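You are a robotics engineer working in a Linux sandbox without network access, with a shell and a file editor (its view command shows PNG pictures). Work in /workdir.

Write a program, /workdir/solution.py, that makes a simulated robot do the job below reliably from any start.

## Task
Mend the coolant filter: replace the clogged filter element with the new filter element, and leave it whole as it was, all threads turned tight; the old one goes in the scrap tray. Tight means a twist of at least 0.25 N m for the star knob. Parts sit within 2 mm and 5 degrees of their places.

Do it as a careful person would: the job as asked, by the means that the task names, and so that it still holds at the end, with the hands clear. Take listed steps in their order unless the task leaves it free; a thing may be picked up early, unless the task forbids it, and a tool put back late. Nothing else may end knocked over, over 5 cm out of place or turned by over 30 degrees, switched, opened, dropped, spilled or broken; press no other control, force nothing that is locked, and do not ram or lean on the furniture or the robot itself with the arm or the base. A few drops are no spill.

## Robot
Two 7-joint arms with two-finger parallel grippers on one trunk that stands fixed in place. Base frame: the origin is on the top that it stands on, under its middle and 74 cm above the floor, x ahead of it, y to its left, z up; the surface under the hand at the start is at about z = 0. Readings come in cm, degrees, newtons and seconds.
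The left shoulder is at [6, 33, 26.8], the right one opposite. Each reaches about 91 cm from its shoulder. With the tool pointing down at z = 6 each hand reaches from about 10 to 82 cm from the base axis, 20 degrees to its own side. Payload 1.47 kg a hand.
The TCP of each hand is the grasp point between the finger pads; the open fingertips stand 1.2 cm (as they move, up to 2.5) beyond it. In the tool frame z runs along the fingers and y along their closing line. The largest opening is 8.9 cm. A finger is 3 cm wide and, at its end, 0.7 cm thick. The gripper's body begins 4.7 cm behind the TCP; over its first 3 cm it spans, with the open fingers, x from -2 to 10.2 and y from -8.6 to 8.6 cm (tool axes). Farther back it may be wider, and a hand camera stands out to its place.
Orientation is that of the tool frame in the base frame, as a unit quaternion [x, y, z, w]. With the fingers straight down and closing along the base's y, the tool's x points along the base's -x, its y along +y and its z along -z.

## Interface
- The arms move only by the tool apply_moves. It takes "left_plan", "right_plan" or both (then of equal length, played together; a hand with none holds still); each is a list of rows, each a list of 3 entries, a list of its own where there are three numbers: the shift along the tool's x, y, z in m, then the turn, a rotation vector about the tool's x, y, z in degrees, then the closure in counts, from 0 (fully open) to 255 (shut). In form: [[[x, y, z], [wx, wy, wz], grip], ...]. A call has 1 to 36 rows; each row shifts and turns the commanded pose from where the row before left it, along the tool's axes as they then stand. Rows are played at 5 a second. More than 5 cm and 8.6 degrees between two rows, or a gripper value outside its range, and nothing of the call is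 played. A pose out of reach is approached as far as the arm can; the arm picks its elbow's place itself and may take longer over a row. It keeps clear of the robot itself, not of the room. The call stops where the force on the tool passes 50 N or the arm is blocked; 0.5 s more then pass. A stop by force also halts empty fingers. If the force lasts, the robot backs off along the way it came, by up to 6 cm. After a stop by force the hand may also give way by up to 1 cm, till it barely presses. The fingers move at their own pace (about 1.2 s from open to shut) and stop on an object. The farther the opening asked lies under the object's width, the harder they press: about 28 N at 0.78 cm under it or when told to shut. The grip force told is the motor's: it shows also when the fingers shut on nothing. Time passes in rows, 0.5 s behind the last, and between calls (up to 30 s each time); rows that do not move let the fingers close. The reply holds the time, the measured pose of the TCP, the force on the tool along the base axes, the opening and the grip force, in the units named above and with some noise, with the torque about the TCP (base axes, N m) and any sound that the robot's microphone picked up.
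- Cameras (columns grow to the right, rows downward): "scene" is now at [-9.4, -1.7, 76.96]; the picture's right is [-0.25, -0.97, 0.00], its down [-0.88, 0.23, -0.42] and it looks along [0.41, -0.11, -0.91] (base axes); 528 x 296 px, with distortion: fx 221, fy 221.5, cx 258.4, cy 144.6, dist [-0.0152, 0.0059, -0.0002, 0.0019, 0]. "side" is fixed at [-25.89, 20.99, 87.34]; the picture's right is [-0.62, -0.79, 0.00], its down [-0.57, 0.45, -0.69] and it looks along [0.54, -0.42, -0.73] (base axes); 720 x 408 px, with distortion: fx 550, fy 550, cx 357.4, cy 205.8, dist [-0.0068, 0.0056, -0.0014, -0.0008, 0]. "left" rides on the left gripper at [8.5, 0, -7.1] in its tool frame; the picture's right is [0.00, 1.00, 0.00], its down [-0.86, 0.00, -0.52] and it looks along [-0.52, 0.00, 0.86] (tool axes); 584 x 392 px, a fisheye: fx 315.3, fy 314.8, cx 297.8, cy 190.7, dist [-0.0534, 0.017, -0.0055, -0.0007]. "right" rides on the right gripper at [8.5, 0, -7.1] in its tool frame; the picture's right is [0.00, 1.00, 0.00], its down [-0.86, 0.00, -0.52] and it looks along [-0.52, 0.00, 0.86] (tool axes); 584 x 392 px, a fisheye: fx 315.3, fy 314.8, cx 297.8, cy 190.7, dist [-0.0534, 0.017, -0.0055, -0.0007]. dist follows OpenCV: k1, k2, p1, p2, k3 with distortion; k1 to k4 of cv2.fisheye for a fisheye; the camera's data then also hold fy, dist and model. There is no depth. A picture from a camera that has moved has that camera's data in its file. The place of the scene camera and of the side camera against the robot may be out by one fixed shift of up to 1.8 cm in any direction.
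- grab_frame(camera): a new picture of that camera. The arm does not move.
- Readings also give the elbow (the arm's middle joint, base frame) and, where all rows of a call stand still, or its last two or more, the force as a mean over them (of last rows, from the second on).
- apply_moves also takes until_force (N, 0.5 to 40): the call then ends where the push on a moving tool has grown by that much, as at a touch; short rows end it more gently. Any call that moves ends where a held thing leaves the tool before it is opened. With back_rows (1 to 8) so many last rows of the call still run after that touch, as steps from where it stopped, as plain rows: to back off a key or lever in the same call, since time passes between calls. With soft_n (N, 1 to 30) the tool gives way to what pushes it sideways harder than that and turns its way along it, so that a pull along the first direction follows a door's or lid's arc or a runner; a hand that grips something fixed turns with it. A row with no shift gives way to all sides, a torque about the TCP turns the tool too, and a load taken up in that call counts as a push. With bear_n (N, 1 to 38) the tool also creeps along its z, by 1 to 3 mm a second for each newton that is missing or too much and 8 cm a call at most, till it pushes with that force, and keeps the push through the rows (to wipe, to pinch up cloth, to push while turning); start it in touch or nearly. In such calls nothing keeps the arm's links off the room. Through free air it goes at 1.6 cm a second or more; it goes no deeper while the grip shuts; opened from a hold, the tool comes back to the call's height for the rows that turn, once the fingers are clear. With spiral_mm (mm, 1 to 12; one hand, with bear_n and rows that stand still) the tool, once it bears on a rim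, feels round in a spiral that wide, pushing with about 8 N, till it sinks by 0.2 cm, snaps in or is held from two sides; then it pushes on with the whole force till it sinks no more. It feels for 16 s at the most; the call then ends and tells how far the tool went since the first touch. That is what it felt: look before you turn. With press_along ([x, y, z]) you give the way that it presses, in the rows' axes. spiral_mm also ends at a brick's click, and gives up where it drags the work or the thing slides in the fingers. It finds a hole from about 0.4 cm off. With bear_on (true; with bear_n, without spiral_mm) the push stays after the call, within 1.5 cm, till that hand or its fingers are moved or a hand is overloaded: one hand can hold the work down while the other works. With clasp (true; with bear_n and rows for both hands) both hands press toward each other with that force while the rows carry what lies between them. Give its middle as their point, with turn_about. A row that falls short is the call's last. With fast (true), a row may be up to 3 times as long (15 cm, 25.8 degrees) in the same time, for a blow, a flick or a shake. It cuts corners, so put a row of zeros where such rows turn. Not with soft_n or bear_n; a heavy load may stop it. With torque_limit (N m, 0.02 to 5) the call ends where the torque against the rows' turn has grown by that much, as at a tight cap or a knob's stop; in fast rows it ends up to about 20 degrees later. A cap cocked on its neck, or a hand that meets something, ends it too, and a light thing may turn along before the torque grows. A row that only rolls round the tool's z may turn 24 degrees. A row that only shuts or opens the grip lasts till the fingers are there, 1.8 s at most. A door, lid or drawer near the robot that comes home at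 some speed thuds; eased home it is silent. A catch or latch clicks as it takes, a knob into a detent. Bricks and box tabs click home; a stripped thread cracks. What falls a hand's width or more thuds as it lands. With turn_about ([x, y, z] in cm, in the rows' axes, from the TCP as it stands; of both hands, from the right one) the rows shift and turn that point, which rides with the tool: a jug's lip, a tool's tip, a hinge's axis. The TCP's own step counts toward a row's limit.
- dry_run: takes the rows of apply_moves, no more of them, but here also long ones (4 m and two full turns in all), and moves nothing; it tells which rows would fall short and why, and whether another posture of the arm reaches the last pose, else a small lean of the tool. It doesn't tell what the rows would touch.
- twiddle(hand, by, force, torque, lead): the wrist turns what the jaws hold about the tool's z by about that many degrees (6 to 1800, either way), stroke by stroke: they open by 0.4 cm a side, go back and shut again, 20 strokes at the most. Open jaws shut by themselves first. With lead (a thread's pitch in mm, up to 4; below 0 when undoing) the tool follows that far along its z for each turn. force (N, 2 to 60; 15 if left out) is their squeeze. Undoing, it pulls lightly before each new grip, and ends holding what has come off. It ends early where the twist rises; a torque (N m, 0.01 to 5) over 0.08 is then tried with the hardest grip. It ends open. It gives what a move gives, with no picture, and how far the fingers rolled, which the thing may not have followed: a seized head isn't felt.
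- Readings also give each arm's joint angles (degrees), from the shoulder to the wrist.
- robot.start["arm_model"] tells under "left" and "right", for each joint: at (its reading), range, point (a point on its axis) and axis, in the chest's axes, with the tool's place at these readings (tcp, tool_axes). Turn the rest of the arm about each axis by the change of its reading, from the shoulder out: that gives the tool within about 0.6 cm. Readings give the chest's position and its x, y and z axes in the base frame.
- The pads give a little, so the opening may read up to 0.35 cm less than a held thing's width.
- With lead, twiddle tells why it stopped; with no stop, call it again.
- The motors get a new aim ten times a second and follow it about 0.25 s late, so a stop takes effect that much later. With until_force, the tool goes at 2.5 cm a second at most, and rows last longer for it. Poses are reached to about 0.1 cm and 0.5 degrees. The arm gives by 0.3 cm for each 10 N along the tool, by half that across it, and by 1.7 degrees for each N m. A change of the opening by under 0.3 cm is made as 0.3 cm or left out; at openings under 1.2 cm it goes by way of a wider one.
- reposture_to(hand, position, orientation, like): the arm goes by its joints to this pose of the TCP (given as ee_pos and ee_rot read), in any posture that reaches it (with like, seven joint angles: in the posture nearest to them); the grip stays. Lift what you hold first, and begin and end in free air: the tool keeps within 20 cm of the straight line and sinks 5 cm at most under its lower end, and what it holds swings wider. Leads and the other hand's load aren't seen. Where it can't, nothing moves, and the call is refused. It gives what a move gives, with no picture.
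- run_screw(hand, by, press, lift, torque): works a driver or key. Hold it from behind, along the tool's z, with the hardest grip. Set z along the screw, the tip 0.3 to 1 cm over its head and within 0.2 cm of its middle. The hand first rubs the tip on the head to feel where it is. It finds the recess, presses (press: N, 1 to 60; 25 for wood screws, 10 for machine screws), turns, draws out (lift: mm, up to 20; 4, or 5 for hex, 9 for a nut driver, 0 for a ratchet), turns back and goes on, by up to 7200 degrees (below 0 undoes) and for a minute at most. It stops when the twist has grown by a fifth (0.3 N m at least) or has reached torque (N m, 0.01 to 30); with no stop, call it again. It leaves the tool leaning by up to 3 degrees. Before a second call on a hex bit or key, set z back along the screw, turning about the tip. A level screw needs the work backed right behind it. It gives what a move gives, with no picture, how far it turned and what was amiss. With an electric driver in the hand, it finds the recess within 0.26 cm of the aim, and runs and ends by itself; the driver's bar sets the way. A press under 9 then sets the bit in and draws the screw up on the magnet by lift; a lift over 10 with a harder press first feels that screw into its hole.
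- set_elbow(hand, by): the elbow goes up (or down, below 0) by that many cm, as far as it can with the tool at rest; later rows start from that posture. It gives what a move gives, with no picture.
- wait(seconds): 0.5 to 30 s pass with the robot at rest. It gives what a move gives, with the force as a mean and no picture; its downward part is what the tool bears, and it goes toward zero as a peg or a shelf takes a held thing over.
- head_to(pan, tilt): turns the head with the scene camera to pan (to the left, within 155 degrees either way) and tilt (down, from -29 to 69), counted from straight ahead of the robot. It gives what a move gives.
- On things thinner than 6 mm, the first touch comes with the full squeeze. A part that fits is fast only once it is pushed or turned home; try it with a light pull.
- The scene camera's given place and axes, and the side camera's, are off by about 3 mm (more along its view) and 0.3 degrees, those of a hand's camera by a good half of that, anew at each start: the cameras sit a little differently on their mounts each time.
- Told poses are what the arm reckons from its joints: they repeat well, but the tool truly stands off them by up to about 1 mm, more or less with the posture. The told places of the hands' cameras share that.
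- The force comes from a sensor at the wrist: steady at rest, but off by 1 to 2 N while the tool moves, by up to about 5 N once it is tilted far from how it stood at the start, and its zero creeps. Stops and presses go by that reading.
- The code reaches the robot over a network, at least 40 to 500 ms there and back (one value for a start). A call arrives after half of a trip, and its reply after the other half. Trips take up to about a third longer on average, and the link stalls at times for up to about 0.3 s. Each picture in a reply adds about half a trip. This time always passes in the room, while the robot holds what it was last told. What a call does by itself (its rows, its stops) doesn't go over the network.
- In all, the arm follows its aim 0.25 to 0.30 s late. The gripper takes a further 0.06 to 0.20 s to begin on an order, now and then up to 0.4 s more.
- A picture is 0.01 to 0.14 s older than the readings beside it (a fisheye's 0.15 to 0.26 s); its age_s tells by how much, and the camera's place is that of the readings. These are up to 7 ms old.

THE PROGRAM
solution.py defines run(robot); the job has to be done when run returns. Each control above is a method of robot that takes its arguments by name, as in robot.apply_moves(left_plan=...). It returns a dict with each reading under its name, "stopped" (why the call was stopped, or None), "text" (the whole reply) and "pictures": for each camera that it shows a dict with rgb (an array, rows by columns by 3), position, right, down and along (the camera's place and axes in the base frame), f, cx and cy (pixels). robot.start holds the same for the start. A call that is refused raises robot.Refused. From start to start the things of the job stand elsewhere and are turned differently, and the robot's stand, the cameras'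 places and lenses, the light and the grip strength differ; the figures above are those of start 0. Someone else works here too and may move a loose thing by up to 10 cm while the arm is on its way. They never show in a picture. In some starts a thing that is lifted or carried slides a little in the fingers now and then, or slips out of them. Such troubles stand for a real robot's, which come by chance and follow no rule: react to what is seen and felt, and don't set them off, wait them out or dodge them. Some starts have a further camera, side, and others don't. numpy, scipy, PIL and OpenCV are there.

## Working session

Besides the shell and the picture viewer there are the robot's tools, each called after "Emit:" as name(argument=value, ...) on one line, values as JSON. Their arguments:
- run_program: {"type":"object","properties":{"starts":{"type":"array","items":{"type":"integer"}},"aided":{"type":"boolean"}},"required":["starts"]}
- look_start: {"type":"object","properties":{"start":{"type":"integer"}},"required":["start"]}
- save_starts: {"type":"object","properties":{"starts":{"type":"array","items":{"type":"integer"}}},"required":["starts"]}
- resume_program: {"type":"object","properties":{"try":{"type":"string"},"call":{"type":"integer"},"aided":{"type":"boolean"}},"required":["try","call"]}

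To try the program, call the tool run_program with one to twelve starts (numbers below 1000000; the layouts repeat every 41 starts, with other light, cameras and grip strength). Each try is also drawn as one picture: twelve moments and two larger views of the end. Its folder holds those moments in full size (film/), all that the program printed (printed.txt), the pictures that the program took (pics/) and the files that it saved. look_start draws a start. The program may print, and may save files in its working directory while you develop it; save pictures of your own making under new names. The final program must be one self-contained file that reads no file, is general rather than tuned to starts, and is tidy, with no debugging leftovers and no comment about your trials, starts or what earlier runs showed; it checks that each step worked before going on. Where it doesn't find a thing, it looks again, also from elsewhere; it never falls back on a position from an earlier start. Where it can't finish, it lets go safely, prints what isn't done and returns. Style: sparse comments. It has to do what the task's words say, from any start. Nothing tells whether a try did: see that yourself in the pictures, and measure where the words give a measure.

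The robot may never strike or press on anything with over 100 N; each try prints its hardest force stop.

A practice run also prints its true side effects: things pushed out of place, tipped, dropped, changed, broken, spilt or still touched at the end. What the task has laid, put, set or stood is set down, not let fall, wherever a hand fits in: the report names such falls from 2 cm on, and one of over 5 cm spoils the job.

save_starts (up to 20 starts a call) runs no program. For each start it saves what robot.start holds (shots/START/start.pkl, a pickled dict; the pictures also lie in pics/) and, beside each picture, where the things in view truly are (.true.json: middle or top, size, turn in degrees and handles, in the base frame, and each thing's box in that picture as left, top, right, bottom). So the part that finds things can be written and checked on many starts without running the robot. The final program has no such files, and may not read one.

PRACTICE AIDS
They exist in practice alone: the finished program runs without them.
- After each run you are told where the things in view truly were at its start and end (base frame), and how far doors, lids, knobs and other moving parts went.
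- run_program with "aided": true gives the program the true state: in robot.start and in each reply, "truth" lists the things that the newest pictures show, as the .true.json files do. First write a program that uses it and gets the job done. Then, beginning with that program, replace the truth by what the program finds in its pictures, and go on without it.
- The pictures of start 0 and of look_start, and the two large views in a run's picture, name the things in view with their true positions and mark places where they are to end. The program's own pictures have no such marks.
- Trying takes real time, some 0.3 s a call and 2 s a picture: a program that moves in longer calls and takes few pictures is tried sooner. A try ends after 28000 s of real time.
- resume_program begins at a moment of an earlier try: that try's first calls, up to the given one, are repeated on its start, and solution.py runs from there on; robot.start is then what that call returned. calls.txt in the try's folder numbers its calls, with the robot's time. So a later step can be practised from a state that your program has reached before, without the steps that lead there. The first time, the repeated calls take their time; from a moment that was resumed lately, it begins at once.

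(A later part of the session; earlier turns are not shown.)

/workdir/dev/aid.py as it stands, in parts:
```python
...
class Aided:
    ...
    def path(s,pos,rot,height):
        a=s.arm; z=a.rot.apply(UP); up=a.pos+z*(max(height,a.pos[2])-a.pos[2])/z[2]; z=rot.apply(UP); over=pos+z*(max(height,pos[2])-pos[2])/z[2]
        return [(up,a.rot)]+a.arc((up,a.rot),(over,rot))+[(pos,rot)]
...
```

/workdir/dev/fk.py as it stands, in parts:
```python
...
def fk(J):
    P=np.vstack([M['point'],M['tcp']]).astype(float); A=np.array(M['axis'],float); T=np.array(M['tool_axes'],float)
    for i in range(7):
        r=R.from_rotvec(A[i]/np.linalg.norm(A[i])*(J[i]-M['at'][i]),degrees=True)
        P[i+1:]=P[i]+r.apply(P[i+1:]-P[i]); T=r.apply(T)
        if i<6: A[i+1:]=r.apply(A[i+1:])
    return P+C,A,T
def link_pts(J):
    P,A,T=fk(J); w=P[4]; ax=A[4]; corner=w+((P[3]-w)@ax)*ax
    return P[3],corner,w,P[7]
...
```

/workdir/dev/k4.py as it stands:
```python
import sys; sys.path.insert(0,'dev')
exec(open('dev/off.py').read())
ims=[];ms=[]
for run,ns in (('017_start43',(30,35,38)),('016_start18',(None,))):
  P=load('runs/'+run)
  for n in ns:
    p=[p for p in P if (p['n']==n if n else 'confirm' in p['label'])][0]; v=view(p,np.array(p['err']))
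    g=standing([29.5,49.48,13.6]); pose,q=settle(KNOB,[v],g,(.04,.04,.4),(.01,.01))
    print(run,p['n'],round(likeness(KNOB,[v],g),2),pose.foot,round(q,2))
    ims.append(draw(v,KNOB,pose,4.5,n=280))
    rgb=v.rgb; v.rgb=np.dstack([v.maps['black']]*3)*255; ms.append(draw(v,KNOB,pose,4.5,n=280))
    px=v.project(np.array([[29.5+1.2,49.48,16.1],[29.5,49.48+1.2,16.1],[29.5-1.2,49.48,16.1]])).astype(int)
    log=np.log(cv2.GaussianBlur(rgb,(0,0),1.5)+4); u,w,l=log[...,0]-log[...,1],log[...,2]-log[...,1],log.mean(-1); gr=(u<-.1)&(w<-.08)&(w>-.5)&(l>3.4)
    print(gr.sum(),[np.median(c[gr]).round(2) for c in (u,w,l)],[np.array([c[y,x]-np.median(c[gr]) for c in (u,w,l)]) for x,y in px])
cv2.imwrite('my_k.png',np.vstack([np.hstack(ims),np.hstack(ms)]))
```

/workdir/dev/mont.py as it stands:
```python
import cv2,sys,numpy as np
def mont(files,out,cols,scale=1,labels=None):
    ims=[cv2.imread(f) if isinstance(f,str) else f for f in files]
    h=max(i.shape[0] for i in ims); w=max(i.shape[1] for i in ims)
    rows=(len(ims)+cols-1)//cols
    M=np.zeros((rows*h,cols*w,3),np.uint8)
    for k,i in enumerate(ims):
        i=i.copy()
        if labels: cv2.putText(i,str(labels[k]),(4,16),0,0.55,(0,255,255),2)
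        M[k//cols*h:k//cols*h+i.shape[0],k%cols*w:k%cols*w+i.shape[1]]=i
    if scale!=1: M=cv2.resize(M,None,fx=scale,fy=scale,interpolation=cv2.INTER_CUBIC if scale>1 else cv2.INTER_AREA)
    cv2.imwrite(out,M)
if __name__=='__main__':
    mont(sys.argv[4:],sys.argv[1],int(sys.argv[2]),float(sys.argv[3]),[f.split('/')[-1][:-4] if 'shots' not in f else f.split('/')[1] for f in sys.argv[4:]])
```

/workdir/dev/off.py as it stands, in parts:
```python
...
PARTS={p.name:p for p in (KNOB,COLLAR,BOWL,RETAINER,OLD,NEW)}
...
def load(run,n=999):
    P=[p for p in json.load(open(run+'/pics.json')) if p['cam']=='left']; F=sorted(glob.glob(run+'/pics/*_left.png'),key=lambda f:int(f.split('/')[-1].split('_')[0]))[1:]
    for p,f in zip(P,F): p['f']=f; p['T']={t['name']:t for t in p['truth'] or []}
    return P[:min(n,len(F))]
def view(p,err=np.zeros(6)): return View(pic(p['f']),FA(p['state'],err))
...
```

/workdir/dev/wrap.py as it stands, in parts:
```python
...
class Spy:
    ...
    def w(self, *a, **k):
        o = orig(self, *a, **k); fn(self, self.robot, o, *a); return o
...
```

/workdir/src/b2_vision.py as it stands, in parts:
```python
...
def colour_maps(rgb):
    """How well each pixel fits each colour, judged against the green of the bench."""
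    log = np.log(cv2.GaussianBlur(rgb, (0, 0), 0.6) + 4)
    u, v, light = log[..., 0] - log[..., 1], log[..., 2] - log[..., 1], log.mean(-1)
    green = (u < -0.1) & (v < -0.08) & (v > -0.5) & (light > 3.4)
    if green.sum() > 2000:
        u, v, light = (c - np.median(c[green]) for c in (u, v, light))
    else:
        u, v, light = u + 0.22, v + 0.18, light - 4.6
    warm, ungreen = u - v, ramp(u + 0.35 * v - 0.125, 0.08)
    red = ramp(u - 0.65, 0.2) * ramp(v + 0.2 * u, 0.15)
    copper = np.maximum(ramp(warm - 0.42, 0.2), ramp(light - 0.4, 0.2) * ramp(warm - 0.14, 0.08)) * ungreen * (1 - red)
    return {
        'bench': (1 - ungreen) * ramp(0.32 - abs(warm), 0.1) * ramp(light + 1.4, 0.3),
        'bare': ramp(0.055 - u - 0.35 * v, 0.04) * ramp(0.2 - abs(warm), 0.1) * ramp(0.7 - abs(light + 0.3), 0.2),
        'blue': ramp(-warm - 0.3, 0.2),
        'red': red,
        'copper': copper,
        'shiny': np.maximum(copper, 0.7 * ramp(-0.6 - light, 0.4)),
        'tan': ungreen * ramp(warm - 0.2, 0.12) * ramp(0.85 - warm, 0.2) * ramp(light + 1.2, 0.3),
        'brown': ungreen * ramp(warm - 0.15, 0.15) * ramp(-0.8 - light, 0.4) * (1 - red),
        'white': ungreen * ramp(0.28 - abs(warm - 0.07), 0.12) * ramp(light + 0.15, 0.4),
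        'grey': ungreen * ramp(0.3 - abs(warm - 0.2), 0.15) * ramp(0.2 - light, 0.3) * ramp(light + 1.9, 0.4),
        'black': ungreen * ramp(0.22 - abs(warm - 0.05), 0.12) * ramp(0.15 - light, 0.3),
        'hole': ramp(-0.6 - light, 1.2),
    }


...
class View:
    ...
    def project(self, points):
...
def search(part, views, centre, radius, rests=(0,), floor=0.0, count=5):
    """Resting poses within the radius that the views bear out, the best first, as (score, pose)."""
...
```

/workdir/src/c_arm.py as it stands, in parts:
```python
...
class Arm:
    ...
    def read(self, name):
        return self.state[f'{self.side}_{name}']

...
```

View /workdir/my_k.png

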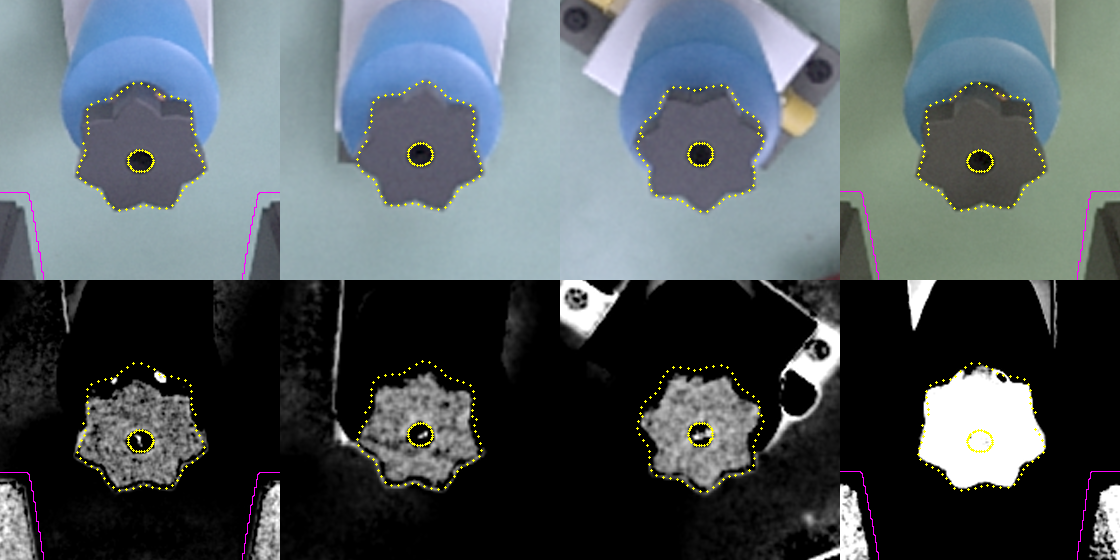

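```bash
cd /workdir && python3 dev/wb.py
```

```text
left 120 u v light share; green; warm  pct 0,5,50,95,100
[[-0.32 -0.27 -0.22 -0.15 -0.1 ]
 [-0.3  -0.24 -0.2  -0.13  0.05]
 [ 4.32  4.41  4.64  4.9   5.08]
 [ 0.23  0.28  0.37  0.47  0.58]
 [ 0.07  0.17  0.21  0.23  0.25]
 [-0.26 -0.12 -0.02  0.07  0.1 ]]
differs 1 [43]
[43, 92, 36, 67, 14, 43, 107, 67, 46, 67, 82, 107]
scene 120 u v light share; green; warm  pct 0,5,50,95,100
[[-0.32 -0.27 -0.22 -0.15 -0.08]
 [-0.28 -0.25 -0.19 -0.13 -0.11]
 [ 4.44  4.55  4.71  4.91  4.98]
 [ 0.15  0.2   0.27  0.37  0.4 ]
 [ 0.16  0.18  0.2   0.22  0.24]
 [-0.2  -0.11 -0.03  0.08  0.19]]
differs 0 []
side 120 u v light share; green; warm  pct 0,5,50,95,100
[[-0.28 -0.26 -0.2  -0.15 -0.11]
 [-0.27 -0.24 -0.18 -0.13 -0.11]
 [ 4.32  4.5   4.77  4.99  5.06]
 [ 0.17  0.19  0.26  0.35  0.39]
 [ 0.15  0.16  0.19  0.23  0.23]
 [-0.15 -0.11 -0.02  0.08  0.14]]
differs 0 []
```

View /workdir/my_k.png

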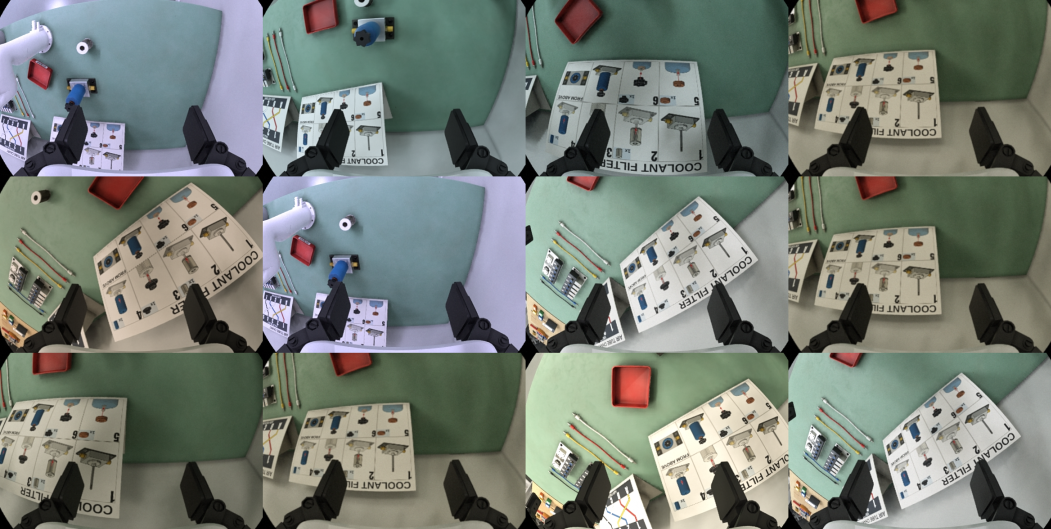

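```bash
cd /workdir && python3 - <<'E'
p='src/b2_vision.py'; s=open(p).read()
a=s.index("    green = (u < -0.1)"); b=s.index("    warm, ungreen =")
s=s[:a]+"""    green = cv2.blur(np.where((abs(u - v) < 0.5) & (light > 3.4), -u - v, -1), (7, 7))
    bench = green > np.percentile(green, 93) - 0.16      # the greenest large area, whatever the camera's cast
    u, v, light = (c - np.median(c[bench]) for c in (u, v, light))
"""+s[b:]
open(p,'w').write(s)
E
cat > dev/wb2.py <<'E'
import glob,cv2,numpy as np
np.set_printoptions(precision=2,suppress=True,linewidth=200)
for run in sorted(glob.glob('runs/017_*'))+['runs/016_start31','runs/016_start26']:
    R=[]
    for f in sorted(glob.glob(run+'/pics/*_left.png'))[::2]:
        rgb=cv2.imread(f)[...,::-1].astype(np.float32)
        log=np.log(cv2.GaussianBlur(rgb,(0,0),0.6)+4); u,v,light=log[...,0]-log[...,1],log[...,2]-log[...,1],log.mean(-1)
        old=(u<-.1)&(v<-.08)&(v>-.5)&(light>3.4)
        green=cv2.blur(np.where((abs(u-v)<0.5)&(light>3.4),-u-v,-1),(7,7)); b=green>np.percentile(green,93)-0.16
        R.append([np.median(c[b]) for c in (u,v,light)]+[np.median(c[old]) if old.sum()>2000 else 0 for c in (u,v,light)]+[b.mean()])
    R=np.array(R); print(run[5:],len(R),'max diff',abs(R[:,:3]-R[:,3:6]).max(0),'spread',np.ptp(R[:,:3],axis=0),'min share',R[:,6].min().round(2))
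E
python3 dev/wb2.py; python3 dev/k4.py 2>&1 | grep start
```

```text
017_start1 50 max diff [0.   0.   0.02] spread [0.05 0.06 0.52] min share 0.36
017_start16 17 max diff [0.01 0.   0.01] spread [0.03 0.03 0.22] min share 0.41
017_start20 34 max diff [0.   0.   0.01] spread [0.04 0.03 0.26] min share 0.45
017_start22 41 max diff [0.01 0.01 0.03] spread [0.05 0.04 0.35] min share 0.26
017_start28 46 max diff [0.01 0.01 0.15] spread [0.03 0.04 0.41] min share 0.31
017_start36 47 max diff [0.01 0.01 0.06] spread [0.04 0.03 0.32] min share 0.4
017_start39 55 max diff [0.   0.   0.01] spread [0.05 0.03 0.33] min share 0.4
017_start4 43 max diff [0.   0.   0.02] spread [0.05 0.04 0.33] min share 0.34
017_start43 37 max diff [0.2  0.08 5.06] spread [0.03 0.02 0.23] min share 0.47
017_start6 37 max diff [0.01 0.   0.01] spread [0.04 0.03 0.27] min share 0.31
017_start7 40 max diff [0.01 0.01 0.03] spread [0.04 0.04 0.49] min share 0.34
017_start9 71 max diff [0.01 0.   0.01] spread [0.08 0.06 0.52] min share 0.39
016_start31 39 max diff [0.01 0.01 0.09] spread [0.03 0.03 0.39] min share 0.38
016_start26 42 max diff [0.   0.   0.02] spread [0.04 0.04 0.36] min share 0.37
017_start43 30 0.79 [29.54 49.48 13.62] 0.67
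017_start43 35 0.78 [29.51 49.48 13.59] 0.91
017_start43 38 0.77 [29.5  49.47 13.51] 0.9
016_start18 27 0.81 [29.5  49.48 13.67] 0.66
```

```bash
cd /workdir && for s in 9 16 20; do echo == $s; grep 'leant\|blocked' runs/017_start$s/log.txt | head -3 | sed 's/hardest press of base, trunk or arm so far//; s/; the commanded.*//' | cut -c1-300;  grep -o 'up to [0-9]* N' runs/017_start$s/log.txt | tr '\n' ' '; done; echo; grep -h 'out of reach' runs/017_start28/log.txt | grep -v set_e | cut -c1-260; grep -h ' 50 N\|passed\|too high\|exceed' runs/017_start36/log.txt | cut -c1-330
```

```text
== 9
509 attempt<reposture<one apply l  t 866.1 [30.26, 2.3, 19.8] F [-0.5, 0.4, -1.1] Tz 0.08 w 5.4 0.1 J [42, -18, -15, 155, 75, 55, -129] the left forearm leant on something, up to 42 N / stops so far: 1 / stopped in row 6 (left hand): the arm was blocked (forearm on something outside)
588 attempt<grasp<take<one apply l  t 1003.6 [30.11, 2.66, 17.92] F [-0.5, 0.3, -0.9] Tz 0.08 w 5.4 0.0 J [55, -17, -28, 156, 75, 51, -132] the left forearm leant on something, up to 33 N / stops so far: 1
589 attempt<grasp<take<one apply l  t 1005.5 [30.19, 2.77, 5.42] F [-0.2, 0.16, -0.93] Tz 0.09 w 5.4 0.0 J [55, 13, -29, 152, 96, 63, -160] the left forearm leant on something, up to 28 N / stops so far: 1
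up to 42 N up to 33 N up to 28 N up to 24 N up to 43 N up to 55 N up to 18 N up to 15 N == 16
162 attempt<grasp<take<one apply l  t 397.3 [24.02, 2.63, 30.44] F [0.3, 0.1, -0.1] Tz -0.03 w 5.45 0.0 J [36, -49, 9, 154, 42, 53, -64] the left forearm leant on something, up to 76 N / : 57 N / stops so far: 1 / stopped in row 4 (left hand): the arm was blocked (forearm on something outside)
167 attempt<grasp<take<one apply l  t 405.0 [23.43, -0.3, 34.25] F [0.1, 0.2, 0.3] Tz -0.02 w 5.45 0.1 J [66, -38, -8, 139, 10, 57, -37] the left forearm leant on something, up to 52 N / : 57 N / stops so far: 2 / stopped in row 4 (left hand): the arm was blocked (forearm on something outside)
169 attempt<grasp<take<one apply l  t 406.5 [23.43, -0.32, 34.29] F [0.1, 0.1, 0.1] Tz -0.01 w 5.45 0.0 J [66, -38, -8, 139, 10, 57, -37] the left forearm leant on something, up to 22 N / : 57 N / stops so far: 3 / stopped in row 2 (left hand): the arm was blocked (forearm on something outside)
up to 76 N up to 52 N up to 22 N up to 34 N up to 67 N up to 33 N up to 36 N up to 66 N up to 12 N == 20
342 attempt<grasp<take<one apply l  t 624.4 [33.29, -0.63, 24.83] F [-0.4, 0.0, 0.0] Tz 0.02 w 5.37 0.2 J [49, -29, 3, 157, 12, 13, -13] the left forearm leant on something, up to 30 N / stops so far: 1 / stopped in row 3 (left hand): the arm was blocked
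344 attempt<grasp<take<one apply l  t 625.5 [33.35, -0.57, 24.79] F [0.3, 0.3, 0.2] Tz -0.03 w 5.37 0.1 J [49, -29, 3, 158, 12, 12, -13] the left forearm leant on something, up to 20 N / stops so far: 2 / stopped in row 2 (left hand): the arm was blocked (forearm on something outside)
346 attempt<grasp<take<one apply l  t 626.5 [33.35, -0.5, 24.6] F [-0.3, 0.0, -0.1] Tz 0.02 w 5.37 0.1 J [49, -28, 3, 158, 12, 12, -14] the left forearm leant on something, up to 36 N / stops so far: 3 / stopped in row 2 (left hand): the arm was blocked (forearm on something outside)
up to 30 N up to 20 N up to 36 N up to 54 N up to 53 N 
497 attempt<reposture<one apply l  t 853.3 [8.93, -12.6, 6.27] F [-0.5, -0.5, -1.8] Tz 0.04 w 5.42 0.1 J [49, 50, 67, 121, -86, 100, 154] left hand out of reach, approached as far as the arm can: row 1 (row 1: the arm would meet the robot's body; short by 3.9 
559 attempt<withdraw apply l  t 873.8 [8.93, -12.6, 6.27] F [-0.5, -0.4, -1.8] Tz 0.03 w 8.87 0.1 J [49, 50, 67, 121, -86, 100, 154] left hand out of reach, approached as far as the arm can: row 1 (row 1: the arm would meet the robot's body; short by 4.0 cm an
505 attempt<grasp<take<one apply l  t 818.4 [13.42, -1.54, 13.42] F [0.1, 0.6, 1.7] Tz 0.03 w 6.8 0.0 J [106, 2, -60, 146, 62, 73, -147] stops so far: 1, the hardest at 50 N / stopped in row 3 (left hand): the force on the tool passed its limit at 50 N (the readings are from after the stop); the commanded pose is now the measure
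506 grip<withdraw apply l  t 819.6 [13.38, -1.53, 13.45] F [0.73, -0.08, 1.85] Tz 0.0 w 8.88 0.0 J [106, 2, -60, 146, 62, 74, -148] stops so far: 1, the hardest at 50 N
507 attempt<withdraw apply l  t 821.7 [13.41, -1.57, 29.99] F [0.12, -0.11, 0.28] Tz -0.06 w 8.88 0.0 J [97, -30, -46, 141, 41, 73, -112] stops so far: 1, the hardest at 50 N
```

```bash
cd /workdir && cat > dev/fk3.py <<'E'
import sys; sys.path.insert(0,'dev')
from fk import *
np.set_printoptions(precision=2,suppress=True,linewidth=200)
for wall,J in ((47.5,[42,-18,-15,155,75,55,-129]),(52.5,[36,-49,9,154,42,53,-64]),(52.5,[66,-38,-8,139,10,57,-37]),(47.5,[49,-29,3,157,12,13,-13]),(57.5,[90,-37,-57,166,-14,3,-33]),(57.5,[85,-42,-48,164,-14,10,-29])):
    P,A,T=fk(J); e,c,w,t=link_pts(J); print(wall,'elbow',e,'gap',round(wall-e[1],1),'corner gap',round(wall-c[1],1),'axis',A[3],'wrist',w-[6,33,26.8],round(np.hypot(*(w-[6,33,0])[:2]),1))
print('smallest margins in all runs')
walls={(29.5,-10.5):47.5,(14.5,-10.5):47.5,(24.5,-5.5):52.5,(19.5,-0.5):57.5}
for f in sorted(glob.glob('runs/01[467]_*/log.txt')):
    txt=open(f).read(); m=re.search(r'axis \[ *([-\d.]+) +([-\d.]+)',txt)
    if not m: continue
    ax=np.array([float(m[1]),float(m[2])]); wall=[w for k,w in walls.items() if np.linalg.norm(ax-k)<1]
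    if not wall: continue
    rows=re.findall(r'\n(\d+) (\S+) \S+ l .* J (\[[^\]]*\])',txt)
    g=[(wall[0]-link_pts(eval(J))[0][1],n,who) for n,who,J in rows]; g.sort()
    print(f[5:17],wall[0],[(round(a,1),n,w[-28:]) for a,n,w in g[:1]], 'first 60 calls',round(min(a for a,n,w in g if int(n)<60),1))
E
python3 dev/fk3.py | sed 's/np.float64//g'
```

```text
47.5 elbow [ 3.77 36.85 56.23] gap 10.6 corner gap 12.9 axis [ 0.46  0.88 -0.08] wrist [ 22.55 -10.97   9.45] 25.1
52.5 elbow [-9.61 43.35 49.93] gap 9.2 corner gap 11.2 axis [0.66 0.74 0.12] wrist [ 10.61 -12.96  21.55] 16.7
52.5 elbow [ 1.01 46.05 53.09] gap 6.5 corner gap 7.4 axis [ 0.86  0.5  -0.09] wrist [ 12.79 -17.22  27.19] 21.4
47.5 elbow [-0.51 40.09 54.97] gap 7.4 corner gap 11.2 axis [0.78 0.62 0.03] wrist [ 13.5  -17.57  13.18] 22.2
57.5 elbow [10.41 48.37 51.92] gap 9.1 corner gap 11.3 axis [ 0.54  0.67 -0.5 ] wrist [ 17.67 -10.38   5.26] 20.5
57.5 elbow [ 8.41 50.29 50.92] gap 7.2 corner gap 9.0 axis [ 0.62  0.61 -0.5 ] wrist [ 17.44 -10.51   8.81] 20.4
smallest margins in all runs
014_start5/l 47.5 [((16.7), '4', 'e_arm<find_filter<look_round')] first 60 calls 16.7
016_start1/l 47.5 [((15.4), '139', 'lower_onto<set_down<one')] first 60 calls 16.9
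016_start13/ 57.5 [((18.3), '4', 'e_arm<find_filter<look_round')] first 60 calls 18.3
016_start15/ 52.5 [((12.6), '212', 'lower_onto<set_down<fit<one')] first 60 calls 19.5
016_start17/ 57.5 [((18.3), '6', 'y<find_filter<look_round<one')] first 60 calls 18.3
016_start26/ 57.5 [((7.1), '410', 'lift<recover<withdraw')] first 60 calls 17.9
016_start3/l 57.5 [((18.7), '4', 'e_arm<find_filter<look_round')] first 60 calls 18.7
016_start32/ 52.5 [((19.1), '4', 'e_arm<find_filter<look_round')] first 60 calls 19.1
016_start8/l 52.5 [((17.7), '119', 'lower_onto<set_down<one')] first 60 calls 19.6
017_start1/l 47.5 [((13.2), '333', 'attempt<survey<seek<one')] first 60 calls 16.9
017_start16/ 52.5 [((6.4), '176', 'attempt<grasp<take<one')] first 60 calls 19.6
017_start20/ 47.5 [((7.4), '342', 'attempt<grasp<take<one')] first 60 calls 18.9
017_start28/ 52.5 [((13.8), '438', 'attempt<grasp<take<one')] first 60 calls 19.1
017_start36/ 57.5 [((13.5), '119', 'attempt<survey<seek<one')] first 60 calls 18.4
017_start39/ 47.5 [((13.8), '687', 'attempt<withdraw')] first 60 calls 20.8
017_start4/l 57.5 [((16.6), '466', 'attempt<grasp<take<one')] first 60 calls 17.8
017_start6/l 57.5 [((9.7), '357', 'attempt<grasp<take<one')] first 60 calls 17.8
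017_start7/l 57.5 [((10.1), '119', 'attempt<survey<seek<one')] first 60 calls 17.8
017_start9/l 47.5 [((8.2), '757', 'attempt<withdraw')] first 60 calls 20.3
```

```bash
cd /workdir && for s in 16 20; do echo == $s; sed -n '/DROP/,$p' runs/017_start$s/notes.txt | grep -v "^Trying again: the left" | tail -n +1 | cut -c1-150 | { [ $s = 16 ] && head -30 || tail -32; }; done
```

```text
== 16
[81 t171] DROP star knob at [21.68 -8.73 18.42]
[100 t227]   inspect star knob [ 21.54 -11.28   1.84] -> None truth ([-26.3, 11.5, -72.7], 180)
[109 t251]   inspect star knob [ 26.82 -10.88   1.84] -> None truth ([-26.3, 11.5, -72.7], 180)
[127 t294]   inspect star knob [27.3   0.52  1.45] -> None truth ([-26.3, 11.5, -72.7], 180)
[136 t317]   inspect star knob [26.32 -3.25  1.45] -> None truth ([-26.3, 11.5, -72.7], 180)
[154 t369]   inspect star knob [22.31 -1.7   1.84] -> [22.07 -0.5   1.14] err [ 48.37 -12.    73.84] tilt 53/180
[154 t369] seek star knob [22.07 -0.5   1.14] err [ 48.37 -12.    73.84] tilt 53/180
Stopped: the star knob could not be brought to its place
Not done: take off the star knob; take off the sealing collar; take off the filter bowl; take off the element retainer; put the clogged element in the
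[187 t428] END real 886 {'apply_moves': 410, 'reposture_to': 13, 'dry_run': 139, 'grab_frame': 105, 'wait': 3} cpu 120
== 20
[195 t350] DROP new filter element at [ 32.22 -12.5   22.1 ]
[214 t392]   inspect new filter element [ 39.73 -14.2    2.2 ] -> [ 39.62 -14.16   2.31] err [0.02 0.04 0.11] tilt 90/90
[214 t392] seek new filter element [ 39.62 -14.16   2.31] err [0.02 0.04 0.11] tilt 90/90
[218 t409]   confirm new filter element True [ 39.65 -14.15   2.31] err [0.05 0.05 0.11] tilt 89/90
[225 t420]   took new filter element w 4.14 [ 39.65 -14.24   2.31] err [0.05 0.06 0.21] tilt 89/90 seen-taken [ 0.09  0.05 -0.08] 0.8
[234 t432]   load new filter element w 4.14 [47.02 -0.05 10.44] err [0.02 0.25 0.04] tilt 9/10  
[239 t440]   confirm new filter element True [47.05  0.06  3.2 ] err [-0.05 -0.04  0.  ] tilt 0/0
[244 t449]   confirm new filter element True [47.07  0.12  3.2 ] err [-0.03  0.02 -0.  ] tilt 0/0
[251 t460]   took new filter element w 4.22 [47.07  0.12  3.2 ] err [0.07 0.12 0.  ] tilt 0/0 seen-taken [ 0.03  0.05 -0.15] 1.0
[255 t466]   load new filter element w 4.22 [ 29.46 -10.5   18.79] err [ 0.06  0.1  -0.01] tilt 0/0  
[262 t480]   confirm new filter element True [ 29.56 -10.51   7.3 ] err [ 0.06 -0.01  0.  ] tilt 0/0
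[262 t480] STEP 7 fit the element retainer  real 1010
[266 t485]   confirm element retainer True [37.92  1.    1.  ] err [ 0.02  0.1  -0.  ] tilt 0/0
[273 t495]   took element retainer w 2.04 [37.93  1.01  1.  ] err [ 0.03  0.11 -0.  ] tilt 0/0 seen-taken [-0.39  0.06  0.3 ] 1.5
[278 t504] DROP element retainer at [ 29.58 -10.52  19.01]
[297 t560]   inspect element retainer [29.23  7.18  1.28] -> [29.25  7.12  0.99] err [ 0.05  0.02 -0.01] tilt 180/180
[297 t560] seek element retainer [29.25  7.12  0.99] err [ 0.05  0.02 -0.01] tilt 180/180
[312 t585]   confirm element retainer True [29.11  6.99  0.99] err [-0.09 -0.11 -0.01] tilt 180/180
[319 t594]   took element retainer w 3.77 [29.09  7.01  0.99] err [-0.11 -0.09 -0.01] tilt 180/180 seen-taken [-0.02 -0.01 -0.17] -1.1
[330 t609]   load element retainer w 3.77 [38.01  1.01  8.47] err [ 0.11  0.01 -0.13] tilt 124/124  
[335 t616]   confirm element retainer True [37.73  0.88  1.46] err [0.03 0.08 0.06] tilt 127/128
[353 t634]   confirm element retainer True [37.75  0.79  1.46] err [ 0.05 -0.01  0.06] tilt 130/128
[357 t640]   took element retainer w 3.74 [37.74  0.79  1.46] err [ 0.04 -0.01  0.06] tilt 130/128 seen-taken [-0.14  0.01  0.03] -0.1
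[365 t650]   load element retainer w 3.74 [37.92  0.97  8.51] err [0.02 0.07 0.01] tilt 124/123  
[370 t656]   confirm element retainer True [38.12  0.93  1.46] err [0.02 0.03 0.06] tilt 129/128
[381 t674]   confirm element retainer True [38.13  0.96  1.46] err [0.03 0.06 0.06] tilt 130/128
[388 t684]   took element retainer w 3.74 [38.08  1.    1.46] err [-0.02 -0.    0.06] tilt 130/128 seen-taken [-0.11 -0.05  0.12] 4.8
[394 t691]   load element retainer w 3.63 [37.9   1.01  8.44] err [-0.    0.01 -0.06] tilt 124/123  
[399 t698]   confirm element retainer True [38.15  1.03  1.46] err [0.05 0.03 0.06] tilt 129/128
Stopped: the element retainer could not be brought to its place
Not done: fit the element retainer; fit the filter bowl; fit the sealing collar; fit the star knob; check that the clogged element is in the tray
[401 t702] END real 1438 {'apply_moves': 929, 'reposture_to': 17, 'dry_run': 115, 'grab_frame': 192, 'wait': 9} cpu 108
```

```bash
cd /workdir && for s in 4 9 28 36; do echo == $s; tac runs/017_start$s/notes.txt | sed '/DROP/q' | tac | grep -v "^Trying again: the left\|^Not done\|END" | cut -c1-140 | uniq | head -17; done
```

```text
== 4
[356 t701] DROP sealing collar at [22.49  0.67 18.14]
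[375 t743]   inspect sealing collar [25.27  2.11  1.2 ] -> [25.03  1.72  0.39] err [ 0.03 -0.08 -0.01] tilt 0/180
[375 t743] seek sealing collar [25.03  1.72  0.39] err [ 0.03 -0.08 -0.01] tilt 0/180
[389 t767]   confirm sealing collar True [24.98  1.73  0.39] err [-0.02 -0.07 -0.01] tilt 0/180
[393 t774]   confirm sealing collar True [24.96  1.72  0.39] err [-0.04 -0.08 -0.01] tilt 0/180
Trying again: sealing collar: the fingers met something
[404 t795]   confirm sealing collar True [24.97  1.72  0.39] err [-0.03 -0.08 -0.01] tilt 0/180
[408 t802]   confirm sealing collar True [24.98  1.72  0.39] err [-0.02 -0.08 -0.01] tilt 0/180
Trying again: sealing collar: the fingers met something
[423 t824]   confirm sealing collar True [24.97  1.74  0.39] err [-0.03 -0.06 -0.01] tilt 0/180
[427 t831]   confirm sealing collar True [25.01  1.74  0.39] err [ 0.01 -0.06 -0.01] tilt 0/180
Trying again: sealing collar: the fingers met something
[440 t850]   confirm sealing collar True [24.98  1.71  0.39] err [-0.02 -0.09 -0.01] tilt 0/180
[444 t858]   confirm sealing collar True [24.95  1.71  0.39] err [-0.05 -0.09 -0.01] tilt 0/180
Trying again: sealing collar: the fingers met something
[452 t872]   confirm sealing collar True [25.03  1.77  0.39] err [ 0.03 -0.03 -0.01] tilt 0/180
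[456 t879]   confirm sealing collar True [25.02  1.78  0.39] err [ 0.02 -0.02 -0.01] tilt 0/180
== 9
[341 t605] DROP sealing collar at [ 29.58 -10.63  18.1 ]
[360 t645]   inspect sealing collar [ 22.02 -11.07   0.4 ] -> [ 22.02 -11.06   0.38] err [ 0.02  0.04 -0.02] tilt 0/0
[360 t645] seek sealing collar [ 22.02 -11.06   0.38] err [ 0.02  0.04 -0.02] tilt 0/0
[365 t659]   confirm sealing collar True [ 21.99 -11.05   0.38] err [-0.01  0.05 -0.02] tilt 0/0
[369 t665]   took sealing collar w 2.24 [ 21.99 -11.05   0.38] err [-0.01  0.05 -0.02] tilt 0/0 seen-taken [-0.09 -0.01 -0.05] 1.2
[373 t673]   load sealing collar w 2.24 [ 19.06 -18.05   7.34] err [ 0.06 -0.05 -0.06] tilt 0/0  
[378 t680]   confirm sealing collar True [ 18.99 -18.03   0.4 ] err [ 0.09 -0.03 -0.  ] tilt 0/0
[383 t688]   confirm sealing collar False [ 18.99 -18.03   0.4 ] err [ 2.69  5.77 -0.  ] tilt 0/0
[414 t732]   inspect sealing collar [ 16.29 -23.81   0.4 ] -> [ 16.29 -23.78   0.39] err [-0.01  0.02 -0.01] tilt 0/0
[414 t732] seek sealing collar [ 16.29 -23.78   0.39] err [-0.01  0.02 -0.01] tilt 0/0
[419 t743]   confirm sealing collar True [ 16.31 -23.78   0.39] err [ 0.01  0.02 -0.01] tilt 0/0
[426 t753]   took sealing collar w 2.39 [ 16.31 -23.76   0.39] err [ 0.01  0.04 -0.01] tilt 0/0 seen-taken [-0.14 -0.03  0.08] 2.5
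[430 t759]   load sealing collar w 2.39 [ 29.64 -10.5   15.98] err [ 0.04 -0.   -0.02] tilt 0/0  
[437 t768]   confirm sealing collar True [ 29.52 -10.48  13.2 ] err [0.02 0.02 0.  ] tilt 0/0
[437 t768] STEP 10 fit the star knob  real 1594
[448 t781]   confirm star knob True [30.33 -1.32  1.24] err [ 0.03  0.08 -0.06] tilt 180/180
[452 t788]   confirm star knob True [30.35 -1.32  1.24] err [ 0.05  0.08 -0.06] tilt 180/180
== 28
[335 t587] DROP sealing collar at [19.66 -9.47 18.13]
[354 t627]   inspect sealing collar [ 15.24 -10.75   0.4 ] -> [ 15.24 -10.76   0.38] err [-0.06  0.04 -0.02] tilt 0/180
[354 t627] seek sealing collar [ 15.24 -10.76   0.38] err [-0.06  0.04 -0.02] tilt 0/180
[358 t635]   confirm sealing collar True [ 15.23 -10.76   0.38] err [-0.07  0.04 -0.02] tilt 0/180
[365 t644]   took sealing collar w 2.39 [ 15.23 -10.78   0.38] err [-0.07  0.02 -0.02] tilt 0/180 seen-taken [-0.16  0.01  0.03] 2.8
[369 t649]   load sealing collar w 2.39 [24.56 -5.44 16.01] err [-0.04  0.06  0.01] tilt 0/180  
[376 t658]   confirm sealing collar True [24.51 -5.48 13.2 ] err [0.01 0.02 0.  ] tilt 0/180
[378 t661] STEP 10 fit the star knob  real 1408
[386 t668]   confirm star knob False [13.06 -0.87  1.74] err [ 0.06  0.43 -0.16] tilt 88/90
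[402 t707]   inspect star knob [12.92 -1.07  1.84] -> [12.76 -1.31  1.94] err [-0.24 -0.01  0.04] tilt 81/90
[402 t707] seek star knob [12.76 -1.31  1.94] err [-0.24 -0.01  0.04] tilt 81/90
[411 t715]   confirm star knob False [12.76 -1.31  1.94] err [-0.24 -0.01  0.04] tilt 81/90
[431 t763]   inspect star knob [12.96 -1.14  1.84] -> [12.95 -1.21  1.88] err [-0.05  0.09 -0.02] tilt 89/90
[431 t763] seek star knob [12.95 -1.21  1.88] err [-0.05  0.09 -0.02] tilt 89/90
[440 t780]   confirm star knob True [13.08 -1.21  1.88] err [ 0.08  0.09 -0.02] tilt 95/90
[447 t790]   took star knob w 3.88 [13.09 -1.16  1.89] err [ 0.09 -0.06 -0.01] tilt 95/90 seen-taken [-0.08 -0.    0.  ] -4.3
[461 t807]   load star knob w 3.88 [ 13.92 -13.03   9.07] err [ 0.02 -0.03 -0.13] tilt 49/42  
== 36
[235 t466] DROP new filter element at [19.54 -0.56 22.08]
[254 t504]   inspect new filter element [ 8.11 -4.11  2.2 ] -> [ 8.41 -4.16  2.37] err [-0.09  0.04  0.17] tilt 90/90
[254 t504] seek new filter element [ 8.41 -4.16  2.37] err [-0.09  0.04  0.17] tilt 90/90
Trying again: the new filter element is out of reach
[288 t548]   inspect new filter element [ 8.34 -4.22  2.2 ] -> [ 8.4  -4.16  2.34] err [-0.1   0.04  0.14] tilt 91/90
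[288 t548] seek new filter element [ 8.4  -4.16  2.34] err [-0.1   0.04  0.14] tilt 91/90
Trying again: the new filter element is out of reach
[320 t586]   inspect new filter element [ 8.39 -4.28  2.2 ] -> [ 8.4  -4.17  2.36] err [-0.1   0.03  0.16] tilt 91/90
[320 t586] seek new filter element [ 8.4  -4.17  2.36] err [-0.1   0.03  0.16] tilt 91/90
Trying again: the new filter element is out of reach
[353 t623]   inspect new filter element [ 8.28 -4.18  2.2 ] -> [ 8.4  -4.17  2.35] err [-0.1   0.03  0.15] tilt 91/90
[353 t623] seek new filter element [ 8.4  -4.17  2.35] err [-0.1   0.03  0.15] tilt 91/90
Trying again: the new filter element is out of reach
[388 t674]   inspect new filter element [ 8.43 -4.29  2.2 ] -> [ 8.42 -4.16  2.38] err [-0.08  0.04  0.18] tilt 89/90
[388 t674] seek new filter element [ 8.42 -4.16  2.38] err [-0.08  0.04  0.18] tilt 89/90
Trying again: the new filter element is out of reach
[420 t710]   inspect new filter element [ 8.41 -4.28  2.2 ] -> [ 8.39 -4.16  2.32] err [-0.11  0.04  0.12] tilt 90/90
```

```bash
cd /workdir && cat > dev/crop.py <<'E'
import sys; sys.path.insert(0,'dev')
exec(open('dev/off.py').read())
# args: run:call:partword:half
ims=[]
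for a in sys.argv[1:]:
    run,n,word,half=a.split(':'); P=load('runs/'+run); p=min(P,key=lambda p:abs(p['n']-int(n))); v=view(p,np.array(p['err']))
    name=[k for k in PARTS if word in k][0]; t=[q['T'][name] for q in sorted(P,key=lambda q:abs(q['n']-p['n'])) if name in q['T']][0]
    c=np.array(t['centre']); px=v.project(c[None])[0]; h=int(float(half)/np.linalg.norm(c-v.eye)*v.focal[0])+1; N=300; k=N/(2*h)
    im=cv2.warpAffine((255*(v.rgb/255)**.7).astype(np.uint8)[...,::-1],np.array([[k,0,N/2-k*px[0]],[0,k,N/2-k*px[1]]]),(N,N),flags=cv2.INTER_CUBIC)
    cv2.putText(im,f"{run[9:]} #{p['n']} t{t['tilt']}",(3,14),0,.5,(0,255,255),1); ims.append(im)
mont(ims,'my_k.png',4)
E
python3 dev/crop.py 017_start4:369:collar:8 017_start4:372:collar:8 017_start4:389:collar:8 017_start28:358:collar:2.2 017_start9:419:collar:2.2 017_start36:251:new:12 017_start9:452:knob:9 017_start28:559:knob:9; grep -v '^#' runs/017_start4/log.txt | awk '$1>=386 && $1<=393' | cut -c1-200; grep ' dry ' runs/017_start36/log.txt | awk '$1>=255 && $1<=272' | cut -c40-170 | sed 's/row [0-9, ]*//' | head -8
```

```text
386 attempt<grasp<take<one apply l  t 763.4 [29.15, 4.32, 18.73] F [0.3, 0.9, 0.6] Tz 0.06 w 4.06 0.1 J [80, -3, -48, 130, 33, 77, -135] 
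387 attempt<grasp<take<one apply l  t 764.9 [30.75, 5.15, 17.94] F [0.3, 0.8, 1.0] Tz 0.05 w 4.06 0.0 J [70, 19, -52, 122, 51, 101, -153] 
388 attempt<grasp<take<one apply l  t 766.9 [30.62, 5.22, 5.44] F [0.74, 0.79, 0.54] Tz 0.05 w 4.06 0.1 J [63, 38, -44, 121, 61, 96, -168] 
389 look<confirm<grasp<take PIC
390 attempt<grasp<take<one apply l  t 769.1 [30.74, 5.25, 5.34] F [0.42, 0.93, 0.88] Tz 0.06 w 4.06 0.0 J [63, 38, -44, 121, 61, 96, -168] 
391 feel<grasp<take<one apply l {'until_force': 5.5} t 772.6 [27.04, 2.88, 2.92] F [2.4, 0.6, -0.2] Tz 0.06 w 4.02 0.1 J [67, 38, -41, 126, 66, 91, -168] stopped in row 12 (left hand): the force on th
392 attempt<release<let_be<grasp apply l  t 774.4 [31.04, 5.39, 5.75] F [0.41, 1.14, 1.05] Tz 0.05 w 4.06 0.1 J [62, 37, -44, 121, 60, 96, -167] 
393 look<confirm<let_be<grasp PIC
ft hand would fall short: (row 9: the arm would meet the robot's body; short by 2.9 cm and 0.0 degrees; no clear posture reac
ft hand would fall short: (row 9: the arm would meet the robot's body; short by 2.4 cm and 0.0 degrees; no clear posture reac
ft hand would fall short: (row 4: the arm would meet the robot's body; short by 1.0 cm and 0.0 degrees; no clear posture reac
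ft hand would fall short: (row 3: the arm would meet the robot's body; short by 2.5 cm and 0.0 degrees; no clear posture reac
ft hand would fall short: (row 3: the arm would meet the robot's body; short by 1.7 cm and 0.0 degrees; no clear posture reac
ft hand would fall short: (row 9: the arm would meet the robot's body; short by 1.0 cm and 0.0 degrees; no clear posture 
ft hand would fall short: (row 3: the arm would meet the robot's body; short by 2.9 cm and 0.0 degrees; no clear posture reac
ft hand would fall short: (row 8: the arm would meet the robot's body; short by 0.3 cm and 3.0 degrees; no clear postu
```

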